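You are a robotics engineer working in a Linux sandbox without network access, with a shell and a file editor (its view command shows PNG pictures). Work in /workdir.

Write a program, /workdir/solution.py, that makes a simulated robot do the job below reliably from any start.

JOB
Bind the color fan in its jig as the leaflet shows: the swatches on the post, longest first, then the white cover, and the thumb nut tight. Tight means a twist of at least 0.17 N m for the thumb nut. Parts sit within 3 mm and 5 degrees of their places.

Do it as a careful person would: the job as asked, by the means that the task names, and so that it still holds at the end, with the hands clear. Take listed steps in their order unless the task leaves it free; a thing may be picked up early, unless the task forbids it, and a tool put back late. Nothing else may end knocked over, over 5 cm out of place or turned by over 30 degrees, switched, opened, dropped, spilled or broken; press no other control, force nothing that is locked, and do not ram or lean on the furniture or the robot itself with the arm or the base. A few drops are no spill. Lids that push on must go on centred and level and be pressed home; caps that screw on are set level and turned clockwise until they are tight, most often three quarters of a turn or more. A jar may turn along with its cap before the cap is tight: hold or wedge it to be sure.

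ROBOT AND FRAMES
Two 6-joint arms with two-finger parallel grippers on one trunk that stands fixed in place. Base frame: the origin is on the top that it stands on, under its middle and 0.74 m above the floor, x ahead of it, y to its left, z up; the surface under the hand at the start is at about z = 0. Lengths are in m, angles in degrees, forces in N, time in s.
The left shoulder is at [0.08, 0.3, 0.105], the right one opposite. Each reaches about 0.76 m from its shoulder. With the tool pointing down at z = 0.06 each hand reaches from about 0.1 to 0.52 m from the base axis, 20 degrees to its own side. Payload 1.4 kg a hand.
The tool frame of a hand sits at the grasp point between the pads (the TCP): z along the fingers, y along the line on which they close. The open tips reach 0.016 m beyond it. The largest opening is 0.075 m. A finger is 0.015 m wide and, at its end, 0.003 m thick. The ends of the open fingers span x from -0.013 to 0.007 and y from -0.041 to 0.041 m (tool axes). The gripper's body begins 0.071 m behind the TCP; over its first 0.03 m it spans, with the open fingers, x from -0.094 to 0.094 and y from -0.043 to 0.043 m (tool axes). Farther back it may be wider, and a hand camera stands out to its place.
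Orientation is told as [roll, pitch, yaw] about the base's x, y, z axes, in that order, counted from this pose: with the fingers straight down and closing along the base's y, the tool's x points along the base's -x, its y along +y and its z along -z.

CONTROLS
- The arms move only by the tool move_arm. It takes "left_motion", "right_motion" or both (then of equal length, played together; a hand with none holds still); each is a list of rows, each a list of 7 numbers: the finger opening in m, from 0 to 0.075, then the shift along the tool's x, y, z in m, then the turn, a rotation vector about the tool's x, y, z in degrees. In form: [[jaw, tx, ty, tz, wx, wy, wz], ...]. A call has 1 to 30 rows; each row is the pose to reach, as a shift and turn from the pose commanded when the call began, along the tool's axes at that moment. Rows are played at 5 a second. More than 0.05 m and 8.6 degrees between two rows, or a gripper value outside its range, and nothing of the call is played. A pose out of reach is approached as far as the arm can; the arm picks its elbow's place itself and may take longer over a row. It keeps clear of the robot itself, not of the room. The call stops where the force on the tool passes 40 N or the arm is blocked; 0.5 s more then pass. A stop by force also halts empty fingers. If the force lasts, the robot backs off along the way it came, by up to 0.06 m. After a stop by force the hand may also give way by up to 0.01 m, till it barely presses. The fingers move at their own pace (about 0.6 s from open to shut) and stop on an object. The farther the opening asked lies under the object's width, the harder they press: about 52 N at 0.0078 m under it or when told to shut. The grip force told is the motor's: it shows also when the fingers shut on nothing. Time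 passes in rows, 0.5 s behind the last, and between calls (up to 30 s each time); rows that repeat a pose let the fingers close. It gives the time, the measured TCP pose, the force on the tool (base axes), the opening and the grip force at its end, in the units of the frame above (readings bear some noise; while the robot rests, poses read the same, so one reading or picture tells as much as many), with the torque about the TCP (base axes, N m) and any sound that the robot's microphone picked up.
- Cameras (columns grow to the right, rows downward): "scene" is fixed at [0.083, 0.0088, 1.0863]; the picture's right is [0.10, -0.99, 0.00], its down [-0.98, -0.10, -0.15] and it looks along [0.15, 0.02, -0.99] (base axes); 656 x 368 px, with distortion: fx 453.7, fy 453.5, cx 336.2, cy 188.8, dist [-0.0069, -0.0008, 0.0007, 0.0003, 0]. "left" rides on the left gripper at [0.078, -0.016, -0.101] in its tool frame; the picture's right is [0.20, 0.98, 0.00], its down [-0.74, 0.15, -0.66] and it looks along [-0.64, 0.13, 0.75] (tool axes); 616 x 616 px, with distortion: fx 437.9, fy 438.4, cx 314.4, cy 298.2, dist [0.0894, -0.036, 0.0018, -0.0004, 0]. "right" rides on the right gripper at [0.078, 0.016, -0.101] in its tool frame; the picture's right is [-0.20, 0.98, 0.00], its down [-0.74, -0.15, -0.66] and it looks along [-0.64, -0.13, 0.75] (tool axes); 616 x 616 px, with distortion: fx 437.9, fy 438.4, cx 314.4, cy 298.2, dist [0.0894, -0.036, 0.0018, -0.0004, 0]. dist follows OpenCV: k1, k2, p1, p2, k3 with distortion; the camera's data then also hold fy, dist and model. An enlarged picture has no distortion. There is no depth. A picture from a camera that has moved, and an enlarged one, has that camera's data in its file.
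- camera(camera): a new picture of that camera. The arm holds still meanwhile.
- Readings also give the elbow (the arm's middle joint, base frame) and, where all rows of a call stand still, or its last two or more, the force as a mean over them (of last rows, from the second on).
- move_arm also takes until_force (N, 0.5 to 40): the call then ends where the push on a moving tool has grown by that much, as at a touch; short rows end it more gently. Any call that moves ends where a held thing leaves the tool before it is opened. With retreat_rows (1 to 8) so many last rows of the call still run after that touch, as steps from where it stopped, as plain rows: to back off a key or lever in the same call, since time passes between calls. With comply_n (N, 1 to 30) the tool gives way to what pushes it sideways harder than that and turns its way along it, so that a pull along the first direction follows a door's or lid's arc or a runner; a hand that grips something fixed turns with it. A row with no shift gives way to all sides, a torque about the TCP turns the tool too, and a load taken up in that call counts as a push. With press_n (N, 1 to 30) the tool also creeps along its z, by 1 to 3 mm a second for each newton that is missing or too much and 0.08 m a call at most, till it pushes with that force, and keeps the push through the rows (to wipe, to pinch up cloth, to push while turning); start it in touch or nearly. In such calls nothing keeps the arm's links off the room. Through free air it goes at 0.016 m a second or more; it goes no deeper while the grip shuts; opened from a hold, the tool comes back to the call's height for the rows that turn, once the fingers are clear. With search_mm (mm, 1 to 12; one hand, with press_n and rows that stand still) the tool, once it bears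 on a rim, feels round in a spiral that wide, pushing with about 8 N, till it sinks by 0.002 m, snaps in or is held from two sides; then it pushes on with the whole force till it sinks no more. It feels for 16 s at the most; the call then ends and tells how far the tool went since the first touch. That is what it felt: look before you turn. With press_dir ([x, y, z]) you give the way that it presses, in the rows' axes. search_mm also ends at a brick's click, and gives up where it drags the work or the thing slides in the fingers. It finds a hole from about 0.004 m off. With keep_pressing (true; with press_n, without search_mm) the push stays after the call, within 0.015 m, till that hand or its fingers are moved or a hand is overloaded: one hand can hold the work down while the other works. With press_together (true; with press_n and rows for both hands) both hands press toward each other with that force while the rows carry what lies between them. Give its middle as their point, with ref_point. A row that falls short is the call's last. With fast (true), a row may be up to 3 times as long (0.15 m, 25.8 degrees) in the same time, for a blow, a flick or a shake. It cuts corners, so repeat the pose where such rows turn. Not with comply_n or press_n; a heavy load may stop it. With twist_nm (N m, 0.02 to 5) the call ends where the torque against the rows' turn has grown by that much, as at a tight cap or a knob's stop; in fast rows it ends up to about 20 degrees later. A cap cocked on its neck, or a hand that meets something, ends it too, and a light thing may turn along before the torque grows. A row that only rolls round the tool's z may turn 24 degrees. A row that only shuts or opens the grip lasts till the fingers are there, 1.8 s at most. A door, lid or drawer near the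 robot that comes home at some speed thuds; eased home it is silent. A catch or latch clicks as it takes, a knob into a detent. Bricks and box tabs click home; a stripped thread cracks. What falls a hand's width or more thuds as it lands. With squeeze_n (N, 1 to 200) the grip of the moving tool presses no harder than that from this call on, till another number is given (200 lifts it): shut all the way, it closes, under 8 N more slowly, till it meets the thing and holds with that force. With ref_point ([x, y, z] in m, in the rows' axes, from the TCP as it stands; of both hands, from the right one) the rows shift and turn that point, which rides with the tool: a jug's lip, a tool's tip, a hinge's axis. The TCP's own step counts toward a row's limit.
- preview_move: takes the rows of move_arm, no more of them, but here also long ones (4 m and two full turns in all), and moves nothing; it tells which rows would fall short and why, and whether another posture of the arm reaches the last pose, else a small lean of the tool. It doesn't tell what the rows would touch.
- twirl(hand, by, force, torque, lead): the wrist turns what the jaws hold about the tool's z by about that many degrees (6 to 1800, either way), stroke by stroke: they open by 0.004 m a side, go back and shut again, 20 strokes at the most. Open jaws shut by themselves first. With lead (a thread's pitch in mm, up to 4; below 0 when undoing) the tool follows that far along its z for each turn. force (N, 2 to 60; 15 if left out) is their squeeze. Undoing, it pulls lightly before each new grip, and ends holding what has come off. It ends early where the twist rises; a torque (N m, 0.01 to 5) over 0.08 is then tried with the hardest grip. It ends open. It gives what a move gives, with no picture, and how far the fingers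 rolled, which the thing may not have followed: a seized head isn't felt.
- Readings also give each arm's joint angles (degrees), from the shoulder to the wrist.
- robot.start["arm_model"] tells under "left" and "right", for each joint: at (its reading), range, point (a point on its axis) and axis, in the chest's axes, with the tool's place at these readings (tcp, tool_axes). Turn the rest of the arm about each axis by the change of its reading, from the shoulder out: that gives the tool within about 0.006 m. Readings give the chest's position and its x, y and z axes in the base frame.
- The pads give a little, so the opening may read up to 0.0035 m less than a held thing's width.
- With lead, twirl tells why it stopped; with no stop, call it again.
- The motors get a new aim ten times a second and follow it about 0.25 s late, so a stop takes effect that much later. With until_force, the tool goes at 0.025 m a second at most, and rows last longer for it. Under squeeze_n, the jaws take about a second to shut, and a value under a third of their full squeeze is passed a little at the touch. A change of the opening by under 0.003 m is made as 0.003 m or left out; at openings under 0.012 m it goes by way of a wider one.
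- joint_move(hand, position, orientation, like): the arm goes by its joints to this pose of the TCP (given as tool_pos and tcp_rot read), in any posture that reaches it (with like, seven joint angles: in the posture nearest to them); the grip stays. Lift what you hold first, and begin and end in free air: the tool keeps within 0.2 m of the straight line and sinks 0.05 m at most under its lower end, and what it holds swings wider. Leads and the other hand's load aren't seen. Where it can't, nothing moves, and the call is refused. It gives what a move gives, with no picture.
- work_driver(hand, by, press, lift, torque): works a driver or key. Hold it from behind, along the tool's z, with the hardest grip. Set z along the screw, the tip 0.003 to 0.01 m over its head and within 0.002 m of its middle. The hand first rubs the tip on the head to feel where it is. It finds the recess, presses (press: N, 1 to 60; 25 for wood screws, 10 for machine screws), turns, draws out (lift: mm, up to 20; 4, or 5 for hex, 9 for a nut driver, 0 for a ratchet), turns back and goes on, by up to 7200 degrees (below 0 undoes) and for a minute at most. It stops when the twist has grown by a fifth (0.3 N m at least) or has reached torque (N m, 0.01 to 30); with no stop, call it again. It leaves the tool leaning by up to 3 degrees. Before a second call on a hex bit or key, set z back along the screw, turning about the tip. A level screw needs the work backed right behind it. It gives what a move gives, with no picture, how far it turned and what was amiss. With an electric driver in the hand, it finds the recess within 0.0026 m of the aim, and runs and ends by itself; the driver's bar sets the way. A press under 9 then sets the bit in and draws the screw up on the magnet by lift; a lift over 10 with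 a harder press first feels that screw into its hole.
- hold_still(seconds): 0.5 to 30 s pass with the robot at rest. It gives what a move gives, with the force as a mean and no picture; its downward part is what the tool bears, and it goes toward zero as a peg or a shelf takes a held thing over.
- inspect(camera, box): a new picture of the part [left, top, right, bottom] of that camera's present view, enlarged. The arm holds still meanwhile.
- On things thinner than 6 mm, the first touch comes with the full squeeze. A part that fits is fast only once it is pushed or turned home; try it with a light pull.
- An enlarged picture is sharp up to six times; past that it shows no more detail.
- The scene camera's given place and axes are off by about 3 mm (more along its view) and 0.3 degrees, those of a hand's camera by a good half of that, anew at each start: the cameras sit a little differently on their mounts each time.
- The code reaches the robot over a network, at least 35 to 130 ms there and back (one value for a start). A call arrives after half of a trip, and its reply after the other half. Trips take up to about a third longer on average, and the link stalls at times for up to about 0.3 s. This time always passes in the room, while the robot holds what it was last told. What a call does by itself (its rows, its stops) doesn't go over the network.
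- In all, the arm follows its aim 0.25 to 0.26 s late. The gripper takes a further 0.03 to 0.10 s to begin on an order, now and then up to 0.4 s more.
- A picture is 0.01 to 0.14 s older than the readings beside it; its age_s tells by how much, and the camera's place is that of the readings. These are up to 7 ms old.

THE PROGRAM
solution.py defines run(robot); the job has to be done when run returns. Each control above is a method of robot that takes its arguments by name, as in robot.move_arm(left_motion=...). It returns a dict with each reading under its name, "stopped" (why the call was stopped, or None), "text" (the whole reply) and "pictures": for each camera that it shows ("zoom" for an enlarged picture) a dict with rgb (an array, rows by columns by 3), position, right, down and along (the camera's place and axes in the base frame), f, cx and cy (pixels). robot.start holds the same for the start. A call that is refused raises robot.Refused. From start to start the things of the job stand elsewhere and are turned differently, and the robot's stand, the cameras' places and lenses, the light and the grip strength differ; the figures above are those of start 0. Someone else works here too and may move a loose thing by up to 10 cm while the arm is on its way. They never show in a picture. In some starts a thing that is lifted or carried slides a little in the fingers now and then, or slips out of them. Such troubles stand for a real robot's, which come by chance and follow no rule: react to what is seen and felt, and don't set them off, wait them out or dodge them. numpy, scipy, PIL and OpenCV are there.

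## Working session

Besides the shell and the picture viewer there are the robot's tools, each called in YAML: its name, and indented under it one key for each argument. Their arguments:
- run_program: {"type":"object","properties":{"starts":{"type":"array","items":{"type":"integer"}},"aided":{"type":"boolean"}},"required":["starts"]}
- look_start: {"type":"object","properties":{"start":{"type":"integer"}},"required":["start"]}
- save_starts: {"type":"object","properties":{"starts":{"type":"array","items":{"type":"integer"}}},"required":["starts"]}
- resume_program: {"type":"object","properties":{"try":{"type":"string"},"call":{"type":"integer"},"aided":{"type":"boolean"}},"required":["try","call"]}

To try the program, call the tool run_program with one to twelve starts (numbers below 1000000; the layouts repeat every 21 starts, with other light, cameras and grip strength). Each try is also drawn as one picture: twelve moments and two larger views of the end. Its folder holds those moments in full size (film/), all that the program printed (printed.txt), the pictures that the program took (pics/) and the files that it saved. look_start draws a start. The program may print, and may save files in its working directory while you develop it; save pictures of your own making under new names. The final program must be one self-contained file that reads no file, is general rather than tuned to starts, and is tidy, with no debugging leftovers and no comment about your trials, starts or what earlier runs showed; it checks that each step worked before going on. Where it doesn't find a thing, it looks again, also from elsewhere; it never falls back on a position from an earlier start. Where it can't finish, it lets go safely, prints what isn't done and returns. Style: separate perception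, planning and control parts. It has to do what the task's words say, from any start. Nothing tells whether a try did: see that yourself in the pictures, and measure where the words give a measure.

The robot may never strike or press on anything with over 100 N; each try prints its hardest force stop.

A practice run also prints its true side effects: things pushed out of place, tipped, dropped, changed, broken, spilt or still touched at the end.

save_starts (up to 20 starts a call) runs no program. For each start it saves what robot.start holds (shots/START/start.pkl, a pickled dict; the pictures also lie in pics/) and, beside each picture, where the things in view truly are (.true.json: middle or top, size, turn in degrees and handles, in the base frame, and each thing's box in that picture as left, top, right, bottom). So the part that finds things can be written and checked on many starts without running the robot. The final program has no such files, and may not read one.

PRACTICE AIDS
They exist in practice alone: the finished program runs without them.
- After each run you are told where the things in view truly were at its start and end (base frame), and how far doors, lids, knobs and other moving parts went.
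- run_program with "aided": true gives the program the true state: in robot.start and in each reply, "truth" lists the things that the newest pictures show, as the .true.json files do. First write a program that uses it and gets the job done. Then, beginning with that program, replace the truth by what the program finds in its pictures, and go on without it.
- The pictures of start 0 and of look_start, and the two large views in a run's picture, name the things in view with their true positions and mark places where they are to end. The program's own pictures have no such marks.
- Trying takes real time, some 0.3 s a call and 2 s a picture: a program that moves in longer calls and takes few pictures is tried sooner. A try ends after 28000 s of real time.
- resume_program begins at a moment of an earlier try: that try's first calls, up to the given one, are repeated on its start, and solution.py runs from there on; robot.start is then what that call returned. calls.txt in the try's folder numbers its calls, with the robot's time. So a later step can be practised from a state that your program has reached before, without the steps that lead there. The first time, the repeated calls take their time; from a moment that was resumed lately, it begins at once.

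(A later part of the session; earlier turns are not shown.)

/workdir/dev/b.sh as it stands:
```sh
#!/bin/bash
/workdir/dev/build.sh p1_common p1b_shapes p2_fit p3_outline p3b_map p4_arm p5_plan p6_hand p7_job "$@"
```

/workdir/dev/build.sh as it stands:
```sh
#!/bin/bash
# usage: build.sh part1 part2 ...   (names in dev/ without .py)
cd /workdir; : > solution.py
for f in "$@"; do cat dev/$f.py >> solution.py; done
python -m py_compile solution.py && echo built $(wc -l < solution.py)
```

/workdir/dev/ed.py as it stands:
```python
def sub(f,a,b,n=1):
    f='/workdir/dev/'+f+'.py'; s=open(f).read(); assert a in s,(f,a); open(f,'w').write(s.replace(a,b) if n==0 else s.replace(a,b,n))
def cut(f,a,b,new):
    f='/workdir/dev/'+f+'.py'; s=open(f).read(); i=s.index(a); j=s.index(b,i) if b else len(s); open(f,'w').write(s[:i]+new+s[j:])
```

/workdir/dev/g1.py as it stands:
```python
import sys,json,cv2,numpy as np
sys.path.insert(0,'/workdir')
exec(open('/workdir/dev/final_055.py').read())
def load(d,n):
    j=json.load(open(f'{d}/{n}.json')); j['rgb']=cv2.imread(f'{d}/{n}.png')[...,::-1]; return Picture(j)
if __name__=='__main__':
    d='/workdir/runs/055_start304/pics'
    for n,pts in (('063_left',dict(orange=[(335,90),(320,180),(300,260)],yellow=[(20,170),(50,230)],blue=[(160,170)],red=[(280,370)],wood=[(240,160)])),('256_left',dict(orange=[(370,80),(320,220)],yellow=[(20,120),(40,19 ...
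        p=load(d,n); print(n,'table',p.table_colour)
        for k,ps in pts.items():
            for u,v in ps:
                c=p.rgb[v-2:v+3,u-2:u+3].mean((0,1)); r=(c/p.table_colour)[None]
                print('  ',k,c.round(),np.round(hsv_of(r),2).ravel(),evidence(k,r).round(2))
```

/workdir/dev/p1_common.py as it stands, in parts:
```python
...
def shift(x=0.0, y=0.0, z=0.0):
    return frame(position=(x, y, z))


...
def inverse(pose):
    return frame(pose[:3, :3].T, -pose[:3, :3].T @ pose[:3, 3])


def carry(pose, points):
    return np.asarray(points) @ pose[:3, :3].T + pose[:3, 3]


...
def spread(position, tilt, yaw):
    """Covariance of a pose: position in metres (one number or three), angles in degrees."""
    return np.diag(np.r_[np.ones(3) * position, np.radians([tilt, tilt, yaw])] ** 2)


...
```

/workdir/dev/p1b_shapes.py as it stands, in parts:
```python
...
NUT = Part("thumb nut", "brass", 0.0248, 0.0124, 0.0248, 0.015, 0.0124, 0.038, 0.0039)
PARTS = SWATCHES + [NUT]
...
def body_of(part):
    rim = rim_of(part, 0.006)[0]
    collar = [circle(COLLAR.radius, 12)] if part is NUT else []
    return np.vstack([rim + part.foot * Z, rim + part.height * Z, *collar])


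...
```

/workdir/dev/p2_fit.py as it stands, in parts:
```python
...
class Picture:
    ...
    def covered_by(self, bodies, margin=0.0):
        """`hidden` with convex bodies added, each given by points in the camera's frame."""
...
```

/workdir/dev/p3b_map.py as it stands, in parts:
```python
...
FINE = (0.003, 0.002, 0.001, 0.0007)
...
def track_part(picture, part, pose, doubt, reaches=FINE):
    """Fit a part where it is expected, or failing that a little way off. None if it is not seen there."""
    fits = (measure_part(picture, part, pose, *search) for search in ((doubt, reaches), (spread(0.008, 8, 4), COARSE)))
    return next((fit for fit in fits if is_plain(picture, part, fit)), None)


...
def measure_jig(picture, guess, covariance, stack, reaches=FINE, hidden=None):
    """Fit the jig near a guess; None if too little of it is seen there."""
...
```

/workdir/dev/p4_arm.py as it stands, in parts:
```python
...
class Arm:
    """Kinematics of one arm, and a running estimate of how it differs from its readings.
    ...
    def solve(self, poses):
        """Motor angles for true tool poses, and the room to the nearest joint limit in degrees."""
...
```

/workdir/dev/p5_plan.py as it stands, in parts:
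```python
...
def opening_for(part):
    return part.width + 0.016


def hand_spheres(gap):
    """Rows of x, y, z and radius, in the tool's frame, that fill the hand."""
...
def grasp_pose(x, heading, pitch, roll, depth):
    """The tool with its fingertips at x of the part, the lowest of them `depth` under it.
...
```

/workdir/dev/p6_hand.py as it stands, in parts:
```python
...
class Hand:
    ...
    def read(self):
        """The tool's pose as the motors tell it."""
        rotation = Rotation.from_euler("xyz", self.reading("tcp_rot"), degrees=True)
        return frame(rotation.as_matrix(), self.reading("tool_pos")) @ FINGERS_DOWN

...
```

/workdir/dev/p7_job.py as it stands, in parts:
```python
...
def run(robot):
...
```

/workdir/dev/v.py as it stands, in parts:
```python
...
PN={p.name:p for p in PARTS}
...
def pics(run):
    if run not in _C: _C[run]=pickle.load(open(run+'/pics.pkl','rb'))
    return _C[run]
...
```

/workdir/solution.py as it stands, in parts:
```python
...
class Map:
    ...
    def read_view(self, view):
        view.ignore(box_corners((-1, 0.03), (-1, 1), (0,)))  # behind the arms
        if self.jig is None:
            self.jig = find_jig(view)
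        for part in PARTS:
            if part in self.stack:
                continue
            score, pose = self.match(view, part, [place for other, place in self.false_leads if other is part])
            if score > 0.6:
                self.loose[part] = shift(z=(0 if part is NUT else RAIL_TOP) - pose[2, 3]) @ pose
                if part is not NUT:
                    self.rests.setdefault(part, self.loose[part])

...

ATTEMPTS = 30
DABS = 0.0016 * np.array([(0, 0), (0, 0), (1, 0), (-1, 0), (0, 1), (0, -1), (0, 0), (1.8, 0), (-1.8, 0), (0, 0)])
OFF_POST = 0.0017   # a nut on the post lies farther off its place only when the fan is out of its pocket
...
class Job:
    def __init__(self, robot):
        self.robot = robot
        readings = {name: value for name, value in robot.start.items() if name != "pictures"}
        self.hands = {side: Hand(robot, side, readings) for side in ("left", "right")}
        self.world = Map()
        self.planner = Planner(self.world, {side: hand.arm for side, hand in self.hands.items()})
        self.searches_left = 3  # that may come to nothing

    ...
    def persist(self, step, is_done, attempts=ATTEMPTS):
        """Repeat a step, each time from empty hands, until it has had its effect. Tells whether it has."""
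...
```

```bash
cd /workdir; export OMP_NUM_THREADS=1; python dev/g5.py new 75,72,62 054 053| grep -v '^05'; cat dev/trace.py | head -90; grep -n "jig" runs/054_start271/log.txt | head -12
```

```text
# ---- debugging hooks
import time,traceback
PICS=[]
def _wrap(cls,name,show):
    f=getattr(cls,name) if cls else globals()[name]
    def g(*a,**k):
        try: r=f(*a,**k)
        except Trouble as e: print('   !',name,e); raise
        t=show(r,*a,**k)
        if t is not None: print(t)
        return r
    if cls: setattr(cls,name,g)
    else: globals()[name]=g
def _fs(f): return '%.2f '%agreement(f)+' '.join('%s %d/%d'%(k[:2],f.found[k],f.expected[k]) for k in f.found)
def _pl(p): return '(%.0f %.0f %.1f y%.1f l%.1f)'%(*p[:3,3]*1e3,yaw_of(p),lean_of(p))
def _gd(g): R=g.pose; return 'x%.0f h%.0f p%.0f r%.0f d%.1f'%(carry(R,TIP*Z)[0]*1e3,np.degrees(np.arctan2(R[0,1],R[1,1])),-np.degrees(np.arcsin(R[2,0])),np.degrees(np.arcsin(R[2,1])),depth_of(SWATCHES[0],R)*1e3)
def _look(p,h,region=None):
    p.n=len(PICS); p.call=h.robot.n
    PICS.append(dict(call=h.robot.n,side=h.side,pose=p.pose,focal=p.focal,centre=p.centre,dist=p.dist,mount=h.mount,gap=h.gap,part=h.part and h.part.name,held=h.held,region=region,fits=[],read=h.read,aim=h.aim,stack=len(JOB[0].world.stack)))
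    cv2.imwrite('p%d.png'%p.n,p.rgb[...,::-1].astype(np.uint8),[cv2.IMWRITE_PNG_COMPRESSION,1])
def _fit(kind):
    def show(f,p,*a,**k):
        if hasattr(p,'n') and f is not None: PICS[p.n]['fits'].append((a[0].name if kind=='part' else 'jig',f.pose))
        p.last=getattr(p,'last',{}); p.last[kind]=f; LAST[kind]=(getattr(p,'n',-1),f)
    return show
LAST={}; JOB=[]
def _lf(kind): n,f=LAST[kind]; return 'p%d '%n+(_fs(f) if f is not None else 'none')
_wrap(Hand,'look',_look); _wrap(None,'measure_part',_fit('part')); _wrap(None,'measure_jig',_fit('jig'))
_wrap(Planner,'choose',lambda r,s,part:'#%d PLAN %s %s'%(JOB[0].robot.n,part.name,r and '%s %s %s'%(r.side,_gd(r.grasp),'' if r.spot is None else _pl(r.spot))))
_wrap(Map,'read_overview',lambda r,w,p:'overview %d pics jig %s leaflet %s '%(len(p),w.jig is not None and _pl(w.jig),w.leaflet is not None and _pl(w.leaflet))+' '.join(k.colour+_pl(v) for k,v in w.loose.items()))
_wrap(None,'measure_leaflet',lambda r,p:'#%d leaflet %s'%(JOB[0].robot.n,r is not None and _pl(r)))
_wrap(Map,'give_up_place',lambda r,w,part:' false lead %s %s'%(part.name,(w.false_leads[-1][1]*1e3).round()))
_wrap(Job,'search',lambda r,j,name,f:None if j.robot.n in STATES and name=='jig' or j.robot.n-max(STATES)<3 else '#%d searched %s jig %s '%(j.robot.n,name,j.world.jig is not None and _pl(j.world.jig))+' '.join(k.colour+_pl(v) for k,v in j.world.loose.items()))
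_wrap(Map,'locate_jig',lambda r,w,p:' jig p%d '%p.n+' | '.join('None' if f is None else _fs(f)+st(inverse(w.jig)@f.pose) for f in r))
_wrap(Map,'locate',lambda r,w,p,part:' locate p%d %s'%(p.n,r and _pl(r.pose)+' '+_fs(r)))
_wrap(None,'measure_nut',lambda r,p,g:'  nut p%d %s %s'%(p.n,_pl(r.pose),_fs(r)) if hasattr(p,'n') and PICS[p.n]['region'] else None)
_wrap(Hand,'learn',lambda r,h,fit,*a:LAST.update(learn=fit))
_wrap(Job,'calibrate',lambda r,j,h:' calibrated %s p%d %s %s'%(h.side,len(PICS)-1,_fs(LAST['learn']),st(inverse(j.world.jig)@LAST['learn'].pose)))
_wrap(Job,'follow',lambda r,j,h,part,pose:' follow %s tips %s %s'%(_pl(r),(carry(inverse(r)@h.pose,TIP*Z)*1e3).round(1),_lf('part')))
def _on(j,h,jig): return '%s lag %s'%(st(inverse(jig)@h.pose@h.held),((h.read-h.aim)[:3,3]*1e3).round(1))
def _vj(r,j,h,jig):
    LAST['J']=r; return ' #%d post %s held %s jig %s | %s | %s'%(j.robot.n,_on(j,h,r),(h.held[:3,3]*1e3).round(1),((inverse(j.world.jig)@r)[:3,3]*1e3).round(1),_lf('part'),_lf('jig'))
_wrap(Job,'view_jig',_vj)
_wrap(Hand,'wriggle',lambda r,h,g,rad:' #%d wriggled %s'%(h.robot.n,_on(0,h,LAST['J'])))
_wrap(Hand,'shove',lambda r,h,*w:' #%d SHOVED %s'%(h.robot.n,_on(0,h,LAST['J'])))
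_wrap(Hand,'dab',lambda r,h,g,l:' #%d dabbed %s'%(h.robot.n,_on(0,h,LAST['J'])))
_wrap(Hand,'nudge',lambda r,h,g,p=0:' #%d nudged %s'%(h.robot.n,_on(0,h,LAST['J'])) if h.part and h.height_over(LAST['J'])<0.048 else None)
_wrap(Job,'check_hold',lambda r,j,h,p,anew=False:' held %s depth %.1f %s'%(st(h.held)[:21],depth_of(h.part,inverse(h.held))*1e3,_lf('part')) if anew or LAST['part'][0]!=p.n else None)
_wrap(Job,'is_seated',lambda r,j,h,part,jig:' SEATED %s %s %s %s t=%.0f'%(r,part.name,st(inverse(LAST['jig'][1].pose@shift(z=part.seat))@LAST['part'][1].pose) if LAST['jig'][1] else 'nojig',_lf('part'),h.readings['clock']))
_wrap(Hand,'screw',lambda r,h,d,t:' #%d screw %d met %s free %s'%(h.robot.n,d,r,h.free_twists[-1:]))
_wrap(Hand,'strain',lambda r,h,d,t:' #%d STRAIN %.2f free %s'%(h.robot.n,r,h.free_twists))
_wrap(Job,'grip',lambda r,j,h,part,pose,g:' gripped z %.1f'%(h.height_over(LAST['J'])*1e3) if part is NUT and 'J' in LAST else None)
_init=Job.__init__
def _init2(s,robot): _init(s,robot); JOB.append(s)
Job.__init__=_init2
_run=run
def _state(j): return dict(world=dict(jig=j.world.jig,leaflet=j.world.leaflet,loose={k.name:v for k,v in j.world.loose.items()},rests={k.name:v for k,v in j.world.rests.items()},nut_height=j.world.nut_height,stack=[k.name for k in j.world.stack]),hands={k:dict(errors=h.arm.errors,doubt=h.arm.doubt,mount=h.mount,jaw=h.jaw,cal=h.calibrated,part=h.part and h.part.name,held=h.held) for k,h in j.hands.items()})
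def _restore(j,s):
    N={p.name:p for p in PARTS}; w=s['world']; W=j.world; W.jig,W.leaflet=w['jig'],w['leaflet']; W.loose={N[k]:v for k,v in w['loose'].items()}; W.rests={N[k]:v for k,v in w['rests'].items()}; W.stack=[N[k] for k in w['stack']]; W.nut_height=w.get('nut_height',POST_TOP)
    for k,d in s['hands'].items(): h=j.hands[k]; h.arm.errors,h.arm.doubt,h.mount,h.jaw,h.calibrated,h.part,h.held=d['errors'],d['doubt'],d['mount'],d['jaw'],d['cal'],d['part'] and N[d['part']],d['held']
STATES={}
_try=Job.try_part
def _try2(j,part): STATES[j.robot.n]=_state(j); pickle.dump(STATES,open('states.pkl','wb')); pickle.dump(PICS,open('pics.pkl','wb')); return _try(j,part)
_tt=Job.tighten
def _tt2(j,h,jig): STATES[j.robot.n]=dict(_state(j),jig=jig,aim=h.aim,side=h.side); print('TIGHTEN at',j.robot.n,_on(j,h,jig)); return _tt(j,h,jig)
Job.tighten=_tt2
Job.try_part=_try2
def run(robot):
    out=sys.stdout; sys.stdout=open('log.txt','w',buffering=1); t0=time.time()
    try: _run(Spy(robot))
    except BaseException: traceback.print_exc(file=sys.stdout)
    finally:
        pickle.dump(PICS,open('pics.pkl','wb')); pickle.dump(STATES,open('states.pkl','wb')); print('real time %.0f'%(time.time()-t0)); sys.stdout=out
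        print(''.join(l[:200] for l in open('log.txt').readlines()[-3:]))
def resume_job(robot,folder,start,call):
    S=pickle.load(open(f'/workdir/shots/{start}/start.pkl','rb')); now={k:v for k,v in robot.start.items() if k not in('pictures','arm_model')}
    R=Spy(robot); R.start=S; j=Job(R); s=pickle.load(open(f'/workdir/runs/{folder}/states.pkl','rb'))[call]; _restore(j,s)
    for h in j.hands.values(): h.readings.update(now); h.aim=h.read
    if 'left_tool_pos' not in now: h.readings.update(R.hold_still(seconds=0.5))
    for h in j.hands.values(): h.aim=h.read
    if 'aim' in s: j.hands[s['side']].aim=s['aim']
    return j,s
2:overview 14 pics jig (325 -71 0.0 y-90.0 l0.0) leaflet (498 -98 0.0 y13.8 l0.0) red(325 -359 12.0 y-71.0 l0.0) orange(328 189 12.0 y-96.0 l0.0) yellow(191 196 12.0 y-96.0 l0.0) green(398 -358 12.0 y-71.0 l0.0) blue(257 174 12.0 y-96.0 l0.0) white(274 -415 12.0 y-71.0 l0.0) brass(256 -152 0.0 y60.0 l0.0)
4: jig p0 0.97 en 77/77 pi 30/32 po 61/68 si 82/82[  9.62  -1.80  -0.26 | -1.59 -0.96  3.51] | 0.88 en 77/77 pi 9/32 po 61/68 si 82/82[159.60   7.53   1.40 |  0.92 -2.63 -176.42]
12: #37 post [ -0.96   1.57  75.36 |  0.32  0.01 -0.06] lag [0. 0. 0.] held [ 0.5  0.  13.2] jig [0.9 0.1 0.7] | p8 0.97 en 17/17 ho 21/24 si 55/55 | p8 1.00 en 24/24 si 64/64
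13: #39 post [  0.61  -0.83  58.30 |  0.06  0.07 -0.10] lag [-0.9 -0.1  1.2] held [ 0.5  0.  13.2] jig [ 0.4 -0.   0.6] | p9 0.98 en 17/17 ho 22/24 si 55/55 | p9 1.00 en 16/16 si 64/64
14: #41 post [  0.72  -0.83  51.83 |  0.21  0.26 -0.08] lag [-1.6  0.2  3.5] held [ 0.5  0.  13.2] jig [-0.6 -0.2  1.1] | p10 0.99 en 17/17 ho 23/24 si 55/55 | p10 1.00 en 14/14 si 64/64
23: jig p12 0.99 en 153/154 pi 32/32 po 21/22 si 151/151[ 18.30  -2.78   5.76 |  3.31 -1.41  2.80] | 0.87 en 153/154 pi 4/32 po 6/25 si 151/151[168.09   4.43   9.63 |  2.19  5.11 -177.12]
30: #72 post [ -1.08   2.20  79.01 |  0.30 -0.16  0.15] lag [0. 0. 0.] held [ 3.9 -0.1 12.9] jig [ 0.8 -2.  -0.3] | p19 0.92 br 13/15 en 34/39 ho 24/24 si 55/59 | p19 1.00 en 53/53 po 6/6 si 74/74
31: #74 post [ -0.33   2.33  53.28 |  0.02  0.30  0.13] lag [ 1.3 -0.5 -2.6] held [ 3.9 -0.1 12.9] jig [ 1.6 -3.   0.8] | p20 0.94 br 9/15 en 39/39 ho 24/24 si 57/59 | p20 1.00 en 74/74 po 6/6 si 82/82
32: #76 post [ -1.04   1.77  49.33 | -0.06  0.48  0.12] lag [ 2.8  0.3 -4.1] held [ 3.9 -0.1 12.9] jig [ 1.7 -2.8 -0. ] | p21 0.94 br 8/15 en 39/39 ho 24/24 si 58/59 | p21 1.00 en 86/86 po 6/6 si 78/78
34: #78 post [ -0.66   1.78  46.54 |  0.52  0.21  0.01] lag [4.6 1.6 2.9] held [ 3.9 -0.1 12.9] jig [ 0.9 -1.9  0.4] | p22 0.96 br 10/15 en 39/39 ho 24/24 si 58/59 | p22 0.99 en 88/89 po 6/6 si 77/77
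36: #80 post [  0.29  -0.45  45.88 | -0.11 -0.16 -0.09] lag [2.5 0.3 1.8] held [ 3.9 -0.1 12.9] jig [ 2.  -3.1  0.4] | p23 0.96 br 9/15 en 39/39 ho 24/24 si 59/59 | p23 0.97 en 91/93 pi 7/10 po 6/6 si 73/73
38: #82 post [  1.81   0.43  46.57 |  0.17 -0.33 -0.06] lag [ 2.9 -0.9  2.4] held [ 3.9 -0.1 12.9] jig [ 1.7 -3.1  0.3] | p24 0.96 br 10/15 en 39/39 ho 24/24 si 58/59 | p24 0.98 en 84/85 pi 4/6 po 6/6 si 76/76
```

```bash
cd /workdir; cat > dev/g2.py <<'E'
exec(open('/workdir/dev/g1.py').read().split("if __name__")[0]); import pickle
S=pickle.load(open('/workdir/shots/5/start.pkl','rb'))
arm=Arm(S['arm_model']['right'],np.array(S['chest position'])); print(np.degrees(arm.limits).round()); print(S['arm_model']['right']['range'])
sp=np.vstack([hand_spheres(NUT.width),hand_spheres(opening_for(NUT))])
for pitch,roll in ((30,0),(40,0),(45,0),(45,14),(48,0),(50,0),(52,0),(-25,0),(-25,14),(-35,0),(-35,14),(-40,0),(-40,14),(-43,0)):
    row=[]
    for r in (0.62,0.64,0.66,0.676,0.69,0.70,0.71,0.72):
        gs=[grasp_pose(0,h,pitch,roll,-NUT.foot) for h in range(0,360,10)]
        a,room=arm.solve(shift(0.08+r,-0.3)@np.array(gs)); ok=room>0
        i=np.argmax(room)
        row.append('%3.0f/%4.0f(h%d,r%.0f)'%(np.degrees(a[i,2]),room[i],10*i,np.degrees(a[i,5])) if room[i]>-60 else '  -')
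    g=gs[0]; print(pitch,roll,' '.join(row),'low %.1f'%(1e3*(carry(g,sp[:,:3])[:,2]-sp[:,3])[:14].min()))
E
python dev/g2.py; cat runs/055_start320/printed.txt | head -20
```

```text
[[-148.  173.]
 [ -88.  118.]
 [  30.  175.]
 [ -88.   88.]
 [   2.  178.]
 [-118.  118.]]
[[-148.0, 173.0], [-88.0, 118.0], [0.0, 0.0], [2.0, 175.0], [-88.0, 88.0], [2.0, 178.0], [-118.0, 118.0]]
30 0   -   -   -   -   -   -   -   - low 44.4
40 0  37/   7(h0,r0)   -   -   -   -   -   -   - low 20.6
45 0  55/  25(h0,r0)  40/  10(h0,r0)   -   -   -   -   -   - low 8.1
45 14  59/  29(h340,r13)  47/  17(h340,r13)  23/  -7(h340,r13)   -   -   -   -   - low 2.7
48 0  62/  32(h0,r0)  50/  20(h0,r0)  31/   1(h0,r0)   -   -   -   -   - low 0.5
50 0  66/  36(h0,r0)  55/  25(h0,r0)  40/  10(h0,r0)   -   -   -   -   - low -4.7
52 0  70/  40(h0,r0)  60/  30(h0,r0)  47/  17(h0,r-0)  31/   1(h0,r-0)   -   -   -   - low -9.8
-25 0  32/ -28(h150,r-146)  18/ -40(h160,r-158)   -   -   -   -   -   - low 37.7
-25 14  27/  -3(h240,r119)  22/ -12(h230,r130)  21/ -33(h210,r151)   -   -   -   -   - low 28.5
-35 0  44/ -18(h140,r-136)  47/ -30(h150,r-148)  23/ -30(h150,r-148)  25/ -41(h160,r-159)   -   -   -   - low 18.4
-35 14  47/  -3(h240,r121)  23/  -7(h240,r121)  31/ -14(h230,r132)  33/ -25(h220,r143)  29/ -35(h210,r153)   -   -   - low 10.0
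-40 0  23/  -7(h230,r125)  39/ -19(h140,r-137)  43/ -31(h150,r-149)  22/ -31(h150,r-149)  30/ -42(h160,r-160)  31/ -52(h170,r-170)   -   - low 8.2
-40 14  52/  -4(h240,r122)  36/  -5(h240,r123)  43/ -16(h230,r134)  20/ -16(h230,r134)  32/ -27(h220,r145)  36/ -37(h210,r155)  30/ -46(h200,r164)   - low 0.4
-43 0  33/  -7(h130,r-125)  45/ -20(h140,r-138)  18/ -21(h140,r-139)  36/ -32(h150,r-150)  41/ -43(h160,r-161)  29/ -43(h160,r-161)  31/ -53(h170,r-171)   - low 2.0
Trouble: the jig does not lie as it was seen.
Trouble: there is no clear way for the right arm.
Trouble: the thumb nut is not where it was a moment ago.
Trouble: the thumb nut has to be taken in another way.
Trouble: the thumb nut lies where no hand can take it.
Trouble: the thumb nut has to be taken in another way.
Trouble: the thumb nut lies where no hand can take it.
Trouble: the thumb nut has to be taken in another way.
Trouble: the thumb nut lies where no hand can take it.
Trouble: the thumb nut has to be taken in another way.
Trouble: the thumb nut lies where no hand can take it.
Trouble: the thumb nut is not where it was seen.
Trouble: the thumb nut has to be taken in another way.
Trouble: the thumb nut lies where no hand can take it.
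Trouble: the thumb nut has to be taken in another way.
Trouble: the thumb nut lies where no hand can take it.
Trouble: the thumb nut is not where it was seen.
Trouble: the thumb nut has to be taken in another way.
Trouble: the thumb nut lies where no hand can take it.
Trouble: the thumb nut has to be taken in another way.
```

```bash
cd /workdir; python - <<'E'
import json,glob,numpy as np
seen={}
for d in sorted(glob.glob('shots/*/pics/000_scene.true.json')):
    s=int(d.split('/')[1]); j=json.load(open(d))
    things=j if isinstance(j,list) else j.get('things',j)
    for t in things:
        if 'nut' in t.get('name',''):
            p=np.array(t.get('middle',t.get('top'))); seen.setdefault(s%21,[]).append(p)
for k in sorted(seen):
    p=seen[k][0]; print(k,len(seen[k]),p,'radial %.3f'%min(np.hypot(p[0]-0.08,p[1]-y) for y in (0.3,-0.3)))
E
cat runs/055_start320/calls.txt | wc -l; ls runs/055_start320 | head; sed -n 1,12p runs/055_start320/printed.txt | cut -c1-200; tail -30 runs/055_start320/printed.txt | cut -c1-260
```

```text
1852
calls.txt
film
film.png
pics
printed.txt
solution.py
Trouble: the jig does not lie as it was seen.
Trouble: there is no clear way for the right arm.
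Trouble: the thumb nut is not where it was a moment ago.
Trouble: the thumb nut has to be taken in another way.
Trouble: the thumb nut lies where no hand can take it.
Trouble: the thumb nut has to be taken in another way.
Trouble: the thumb nut lies where no hand can take it.
Trouble: the thumb nut has to be taken in another way.
Trouble: the thumb nut lies where no hand can take it.
Trouble: the thumb nut has to be taken in another way.
Trouble: the thumb nut lies where no hand can take it.
Trouble: the thumb nut is not where it was seen.
Trouble: the thumb nut lies where no hand can take it.
Trouble: the thumb nut has to be taken in another way.
Trouble: the thumb nut lies where no hand can take it.
Trouble: the thumb nut has to be taken in another way.
Trouble: the thumb nut lies where no hand can take it.
Trouble: the thumb nut has to be taken in another way.
Trouble: the thumb nut lies where no hand can take it.
Trouble: the thumb nut is not where it was seen.
Trouble: the thumb nut has to be taken in another way.
Trouble: the thumb nut lies where no hand can take it.
Trouble: the thumb nut has to be taken in another way.
Trouble: the thumb nut lies where no hand can take it.
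Trouble: the thumb nut is not where it was seen.
Trouble: the thumb nut has to be taken in another way.
Trouble: the thumb nut lies where no hand can take it.
Trouble: the thumb nut has to be taken in another way.
Trouble: the thumb nut lies where no hand can take it.
Trouble: the thumb nut has to be taken in another way.
Trouble: the thumb nut lies where no hand can take it.
Trouble: the thumb nut has to be taken in another way.
Trouble: the thumb nut lies where no hand can take it.
Trouble: the thumb nut has to be taken in another way.
Trouble: the thumb nut lies where no hand can take it.
Trouble: the thumb nut has to be taken in another way.
Trouble: the thumb nut lies where no hand can take it.
Trouble: the thumb nut has to be taken in another way.
Trouble: the thumb nut lies where no hand can take it.
Trouble: the thumb nut has to be taken in another way.
Giving up: the thumb nut does not get to its seat.
Not done: thumb nut.Traceback (most recent call last):
  File "<stdin>", line 10, in <module>
  File "<stdin>", line 10, in <genexpr>
IndexError: too many indices for array: array is 0-dimensional, but 1 were indexed
```

```bash
cd /workdir; head -c 900 shots/5/pics/000_scene.true.json; echo; python - <<'E'
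import json,glob,numpy as np
seen={}
for d in sorted(glob.glob('shots/*/pics/000_*.true.json')):
    s=int(d.split('/')[1]); j=json.load(open(d))
    things=j if isinstance(j,list) else j.get('things',j)
    for t in things:
        if 'thumb nut' == t.get('name',''):
            p=[v for k,v in t.items() if isinstance(v,list) and len(v)==3][0]; seen.setdefault(s%21,[]).append(p)
for k in sorted(seen):
    p=seen[k][0]; print(k,len(seen[k]),p,'radial %.3f'%min(np.hypot(p[0]-0.08,p[1]-y) for y in (0.3,-0.3)))
E
grep -n "" runs/055_start320/calls.txt | sed -n 1,5p | cut -c1-200
```

```text
{"time_s": 0.0, "things": [{"name": "red swatch", "centre": [0.549, -0.39, 0.014], "size": [0.17, 0.034, 0.004], "yaw": -75.0, "tilt": 0, "foot_top_z": [0.012, 0.016], "box": [407, 205, 464, 257]}, {"name": "orange swatch", "centre": [0.21, 0.087, 0.014], "size": [0.156, 0.034, 0.004], "yaw": -17.0, "tilt": 0, "foot_top_z": [0.012, 0.016], "box": [207, 137, 264, 161]}, {"name": "yellow swatch", "centre": [0.17, -0.043, 0.014], "size": [0.142, 0.034, 0.004], "yaw": -17.0, "tilt": 0, "foot_top_z": [0.012, 0.016], "box": [218, 182, 273, 206]}, {"name": "green swatch", "centre": [0.615, -0.372, 0.014], "size": [0.128, 0.034, 0.004], "yaw": -75.0, "tilt": 0, "foot_top_z": [0.012, 0.016], "box": [430, 192, 474, 232]}, {"name": "blue swatch", "centre": [0.19, 0.022, 0.014], "size": [0.114, 0.034, 0.004], "yaw": -17.0, "tilt": 0, "foot_top_z": [0.012, 0.016], "box": [219, 160, 262, 182]}, {"name
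0 15 [0.456, -0.057, 0.008] radial 0.448
1 15 [0.132, -0.003, 0.008] radial 0.302
2 15 [0.459, -0.017, 0.008] radial 0.473
3 15 [0.117, -0.472, 0.008] radial 0.176
4 15 [0.115, -0.146, 0.008] radial 0.158
5 18 [0.709, -0.21, 0.008] radial 0.635
6 15 [0.168, -0.145, 0.008] radial 0.178
7 18 [0.236, 0.029, 0.008] radial 0.313
8 15 [0.392, -0.018, 0.008] radial 0.421
9 15 [0.333, -0.008, 0.008] radial 0.386
10 18 [0.157, 0.034, 0.008] radial 0.277
11 15 [0.429, -0.07, 0.008] radial 0.418
12 15 [0.386, 0.018, 0.008] radial 0.416
13 15 [0.423, -0.241, 0.008] radial 0.348
14 15 [0.165, -0.204, 0.008] radial 0.128
15 15 [0.42, -0.126, 0.008] radial 0.382
16 15 [0.175, -0.147, 0.008] radial 0.180
17 15 [0.393, -0.246, 0.008] radial 0.318
18 12 [0.315, -0.159, 0.008] radial 0.274
19 15 [0.25, -0.157, 0.008] radial 0.222
1:1 0.1 s camera
2:2 0.3 s inspect
3:3 0.4 s inspect
4:4 0.6 s inspect
5:5 0.8 s inspect
```

```bash
cd /workdir; cat > dev/g6.py <<'E'
# usage: g6.py R,G,B runs... : jig and held part with the picture's gain changed
import sys
exec(open('/workdir/dev/v.py').read().split("if __name__")[0])
from multiprocessing import Pool
TARGET=np.array(eval(sys.argv[1]),np.float32)
def one(run):
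    P=pics(run); out=[]; dj=[]; dp=[]; nj=npart=fj=fp=0
    for n in range(0,len(P),2):
        e=P[n]; F=dict(e['fits'])
        if e['dist'] is None or not F: continue
        p,_=load(run,n); q,_=load(run,n); p.rgb=np.clip(p.rgb*np.maximum(TARGET/q.table_colour,1),0,255).astype(np.float32)
        if 'jig' in F and e['part']:
            part=PN[e['part']]; hid=p.covered_by([carry(inverse(e['mount'])@e['held'],body_of(part))],0.001)
            a,b=[measure_jig(x,F['jig']@shift(0.001,-0.001,0.001),spread(0.0015,0.7,0.7),PARTS[:e['stack']],FINE,hid) for x in (q,p)]
            if a is not None:
                nj+=1
                if b is None: fj+=1
                else: dj.append(np.abs(a.pose-b.pose)[:3,3])
        for name,pose in F.items():
            if name=='jig': continue
            a,b=[track_part(x,PN[name],pose@shift(0.001,0.001),spread(0.002,2,1.5)) for x in (q,p)]
            if a is not None:
                npart+=1
                if b is None: fp+=1; out.append('p%d %s'%(n,name))
                else: dp.append(np.abs(a.pose-b.pose)[:3,3])
    return '%s jig lost %d/%d d95 %s part lost %d/%d d95 %s %s'%(run[-12:],fj,nj,(np.percentile(dj,95,axis=0)*1e3).round(1),fp,npart,(np.percentile(dp,95,axis=0)*1e3).round(1),out)
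if __name__=='__main__':
    with Pool(2) as P:
        for r in P.imap(one,[d for a in sys.argv[2:] for d in sorted(glob.glob('/workdir/runs/'+a+'*'))]): print(r)
E
export OMP_NUM_THREADS=1; python dev/g6.py 220,190,160 054
```

```text
054_start271 jig lost 0/22 d95 [0.2 0.1 0.5] part lost 0/55 d95 [0.  0.2 0.2] []
054_start274 jig lost 0/32 d95 [0.1 0.1 0.2] part lost 0/78 d95 [0.1 0.1 0.2] []
054_start275 jig lost 0/20 d95 [0.2 0.4 0.5] part lost 0/53 d95 [0.1 0.2 0.6] []
054_start276 jig lost 0/20 d95 [0.1 0.1 0.3] part lost 0/55 d95 [0.1 0.2 0.3] []
054_start277 jig lost 0/13 d95 [0.1 0.1 0.3] part lost 0/51 d95 [0.1 0.2 0.5] []
054_start279 jig lost 0/21 d95 [0.2 0.1 0.5] part lost 0/53 d95 [0.1 0.3 0.4] []
054_start280 jig lost 0/18 d95 [0.1 0.1 0.1] part lost 0/49 d95 [0.1 0.4 0.5] []
054_start281 jig lost 0/19 d95 [0.1 0.1 0.3] part lost 0/55 d95 [0.  0.1 0.2] []
054_start282 jig lost 0/21 d95 [0.1 0.1 0.2] part lost 0/59 d95 [0.1 0.2 0.6] []
054_start285 jig lost 0/17 d95 [0.1 0.1 0.2] part lost 0/54 d95 [0.1 0.1 0.3] []
054_start286 jig lost 0/19 d95 [0.1 0.2 0.4] part lost 0/57 d95 [0.  0.4 0.3] []
054_start287 jig lost 0/18 d95 [0.1 0.1 0.2] part lost 0/49 d95 [0.  0.1 0.2] []
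```

```bash
cd /workdir; python - <<'E'
exec(open('/workdir/dev/ed.py').read())
sub('p7_job','''ATTEMPTS = 30
''','''ATTEMPTS = 30       # for each part
SEARCHES = 3        # that may come to nothing, for each part
''')
sub('p7_job','self.searches_left = 3  # that may come to nothing','self.searches_left = SEARCHES')
sub('p7_job','''        for part in PARTS:
            if not self.persist(''','''        for part in PARTS:
            self.searches_left = SEARCHES
            if not self.persist(''')
E
awk 'length>120' dev/p*_*.py; mkdir -p dev/bak56; cp dev/p*_*.py dev/bak56/; dev/b.sh dbg trace; python -m py_compile solution.py
```

```text
built 2361
```

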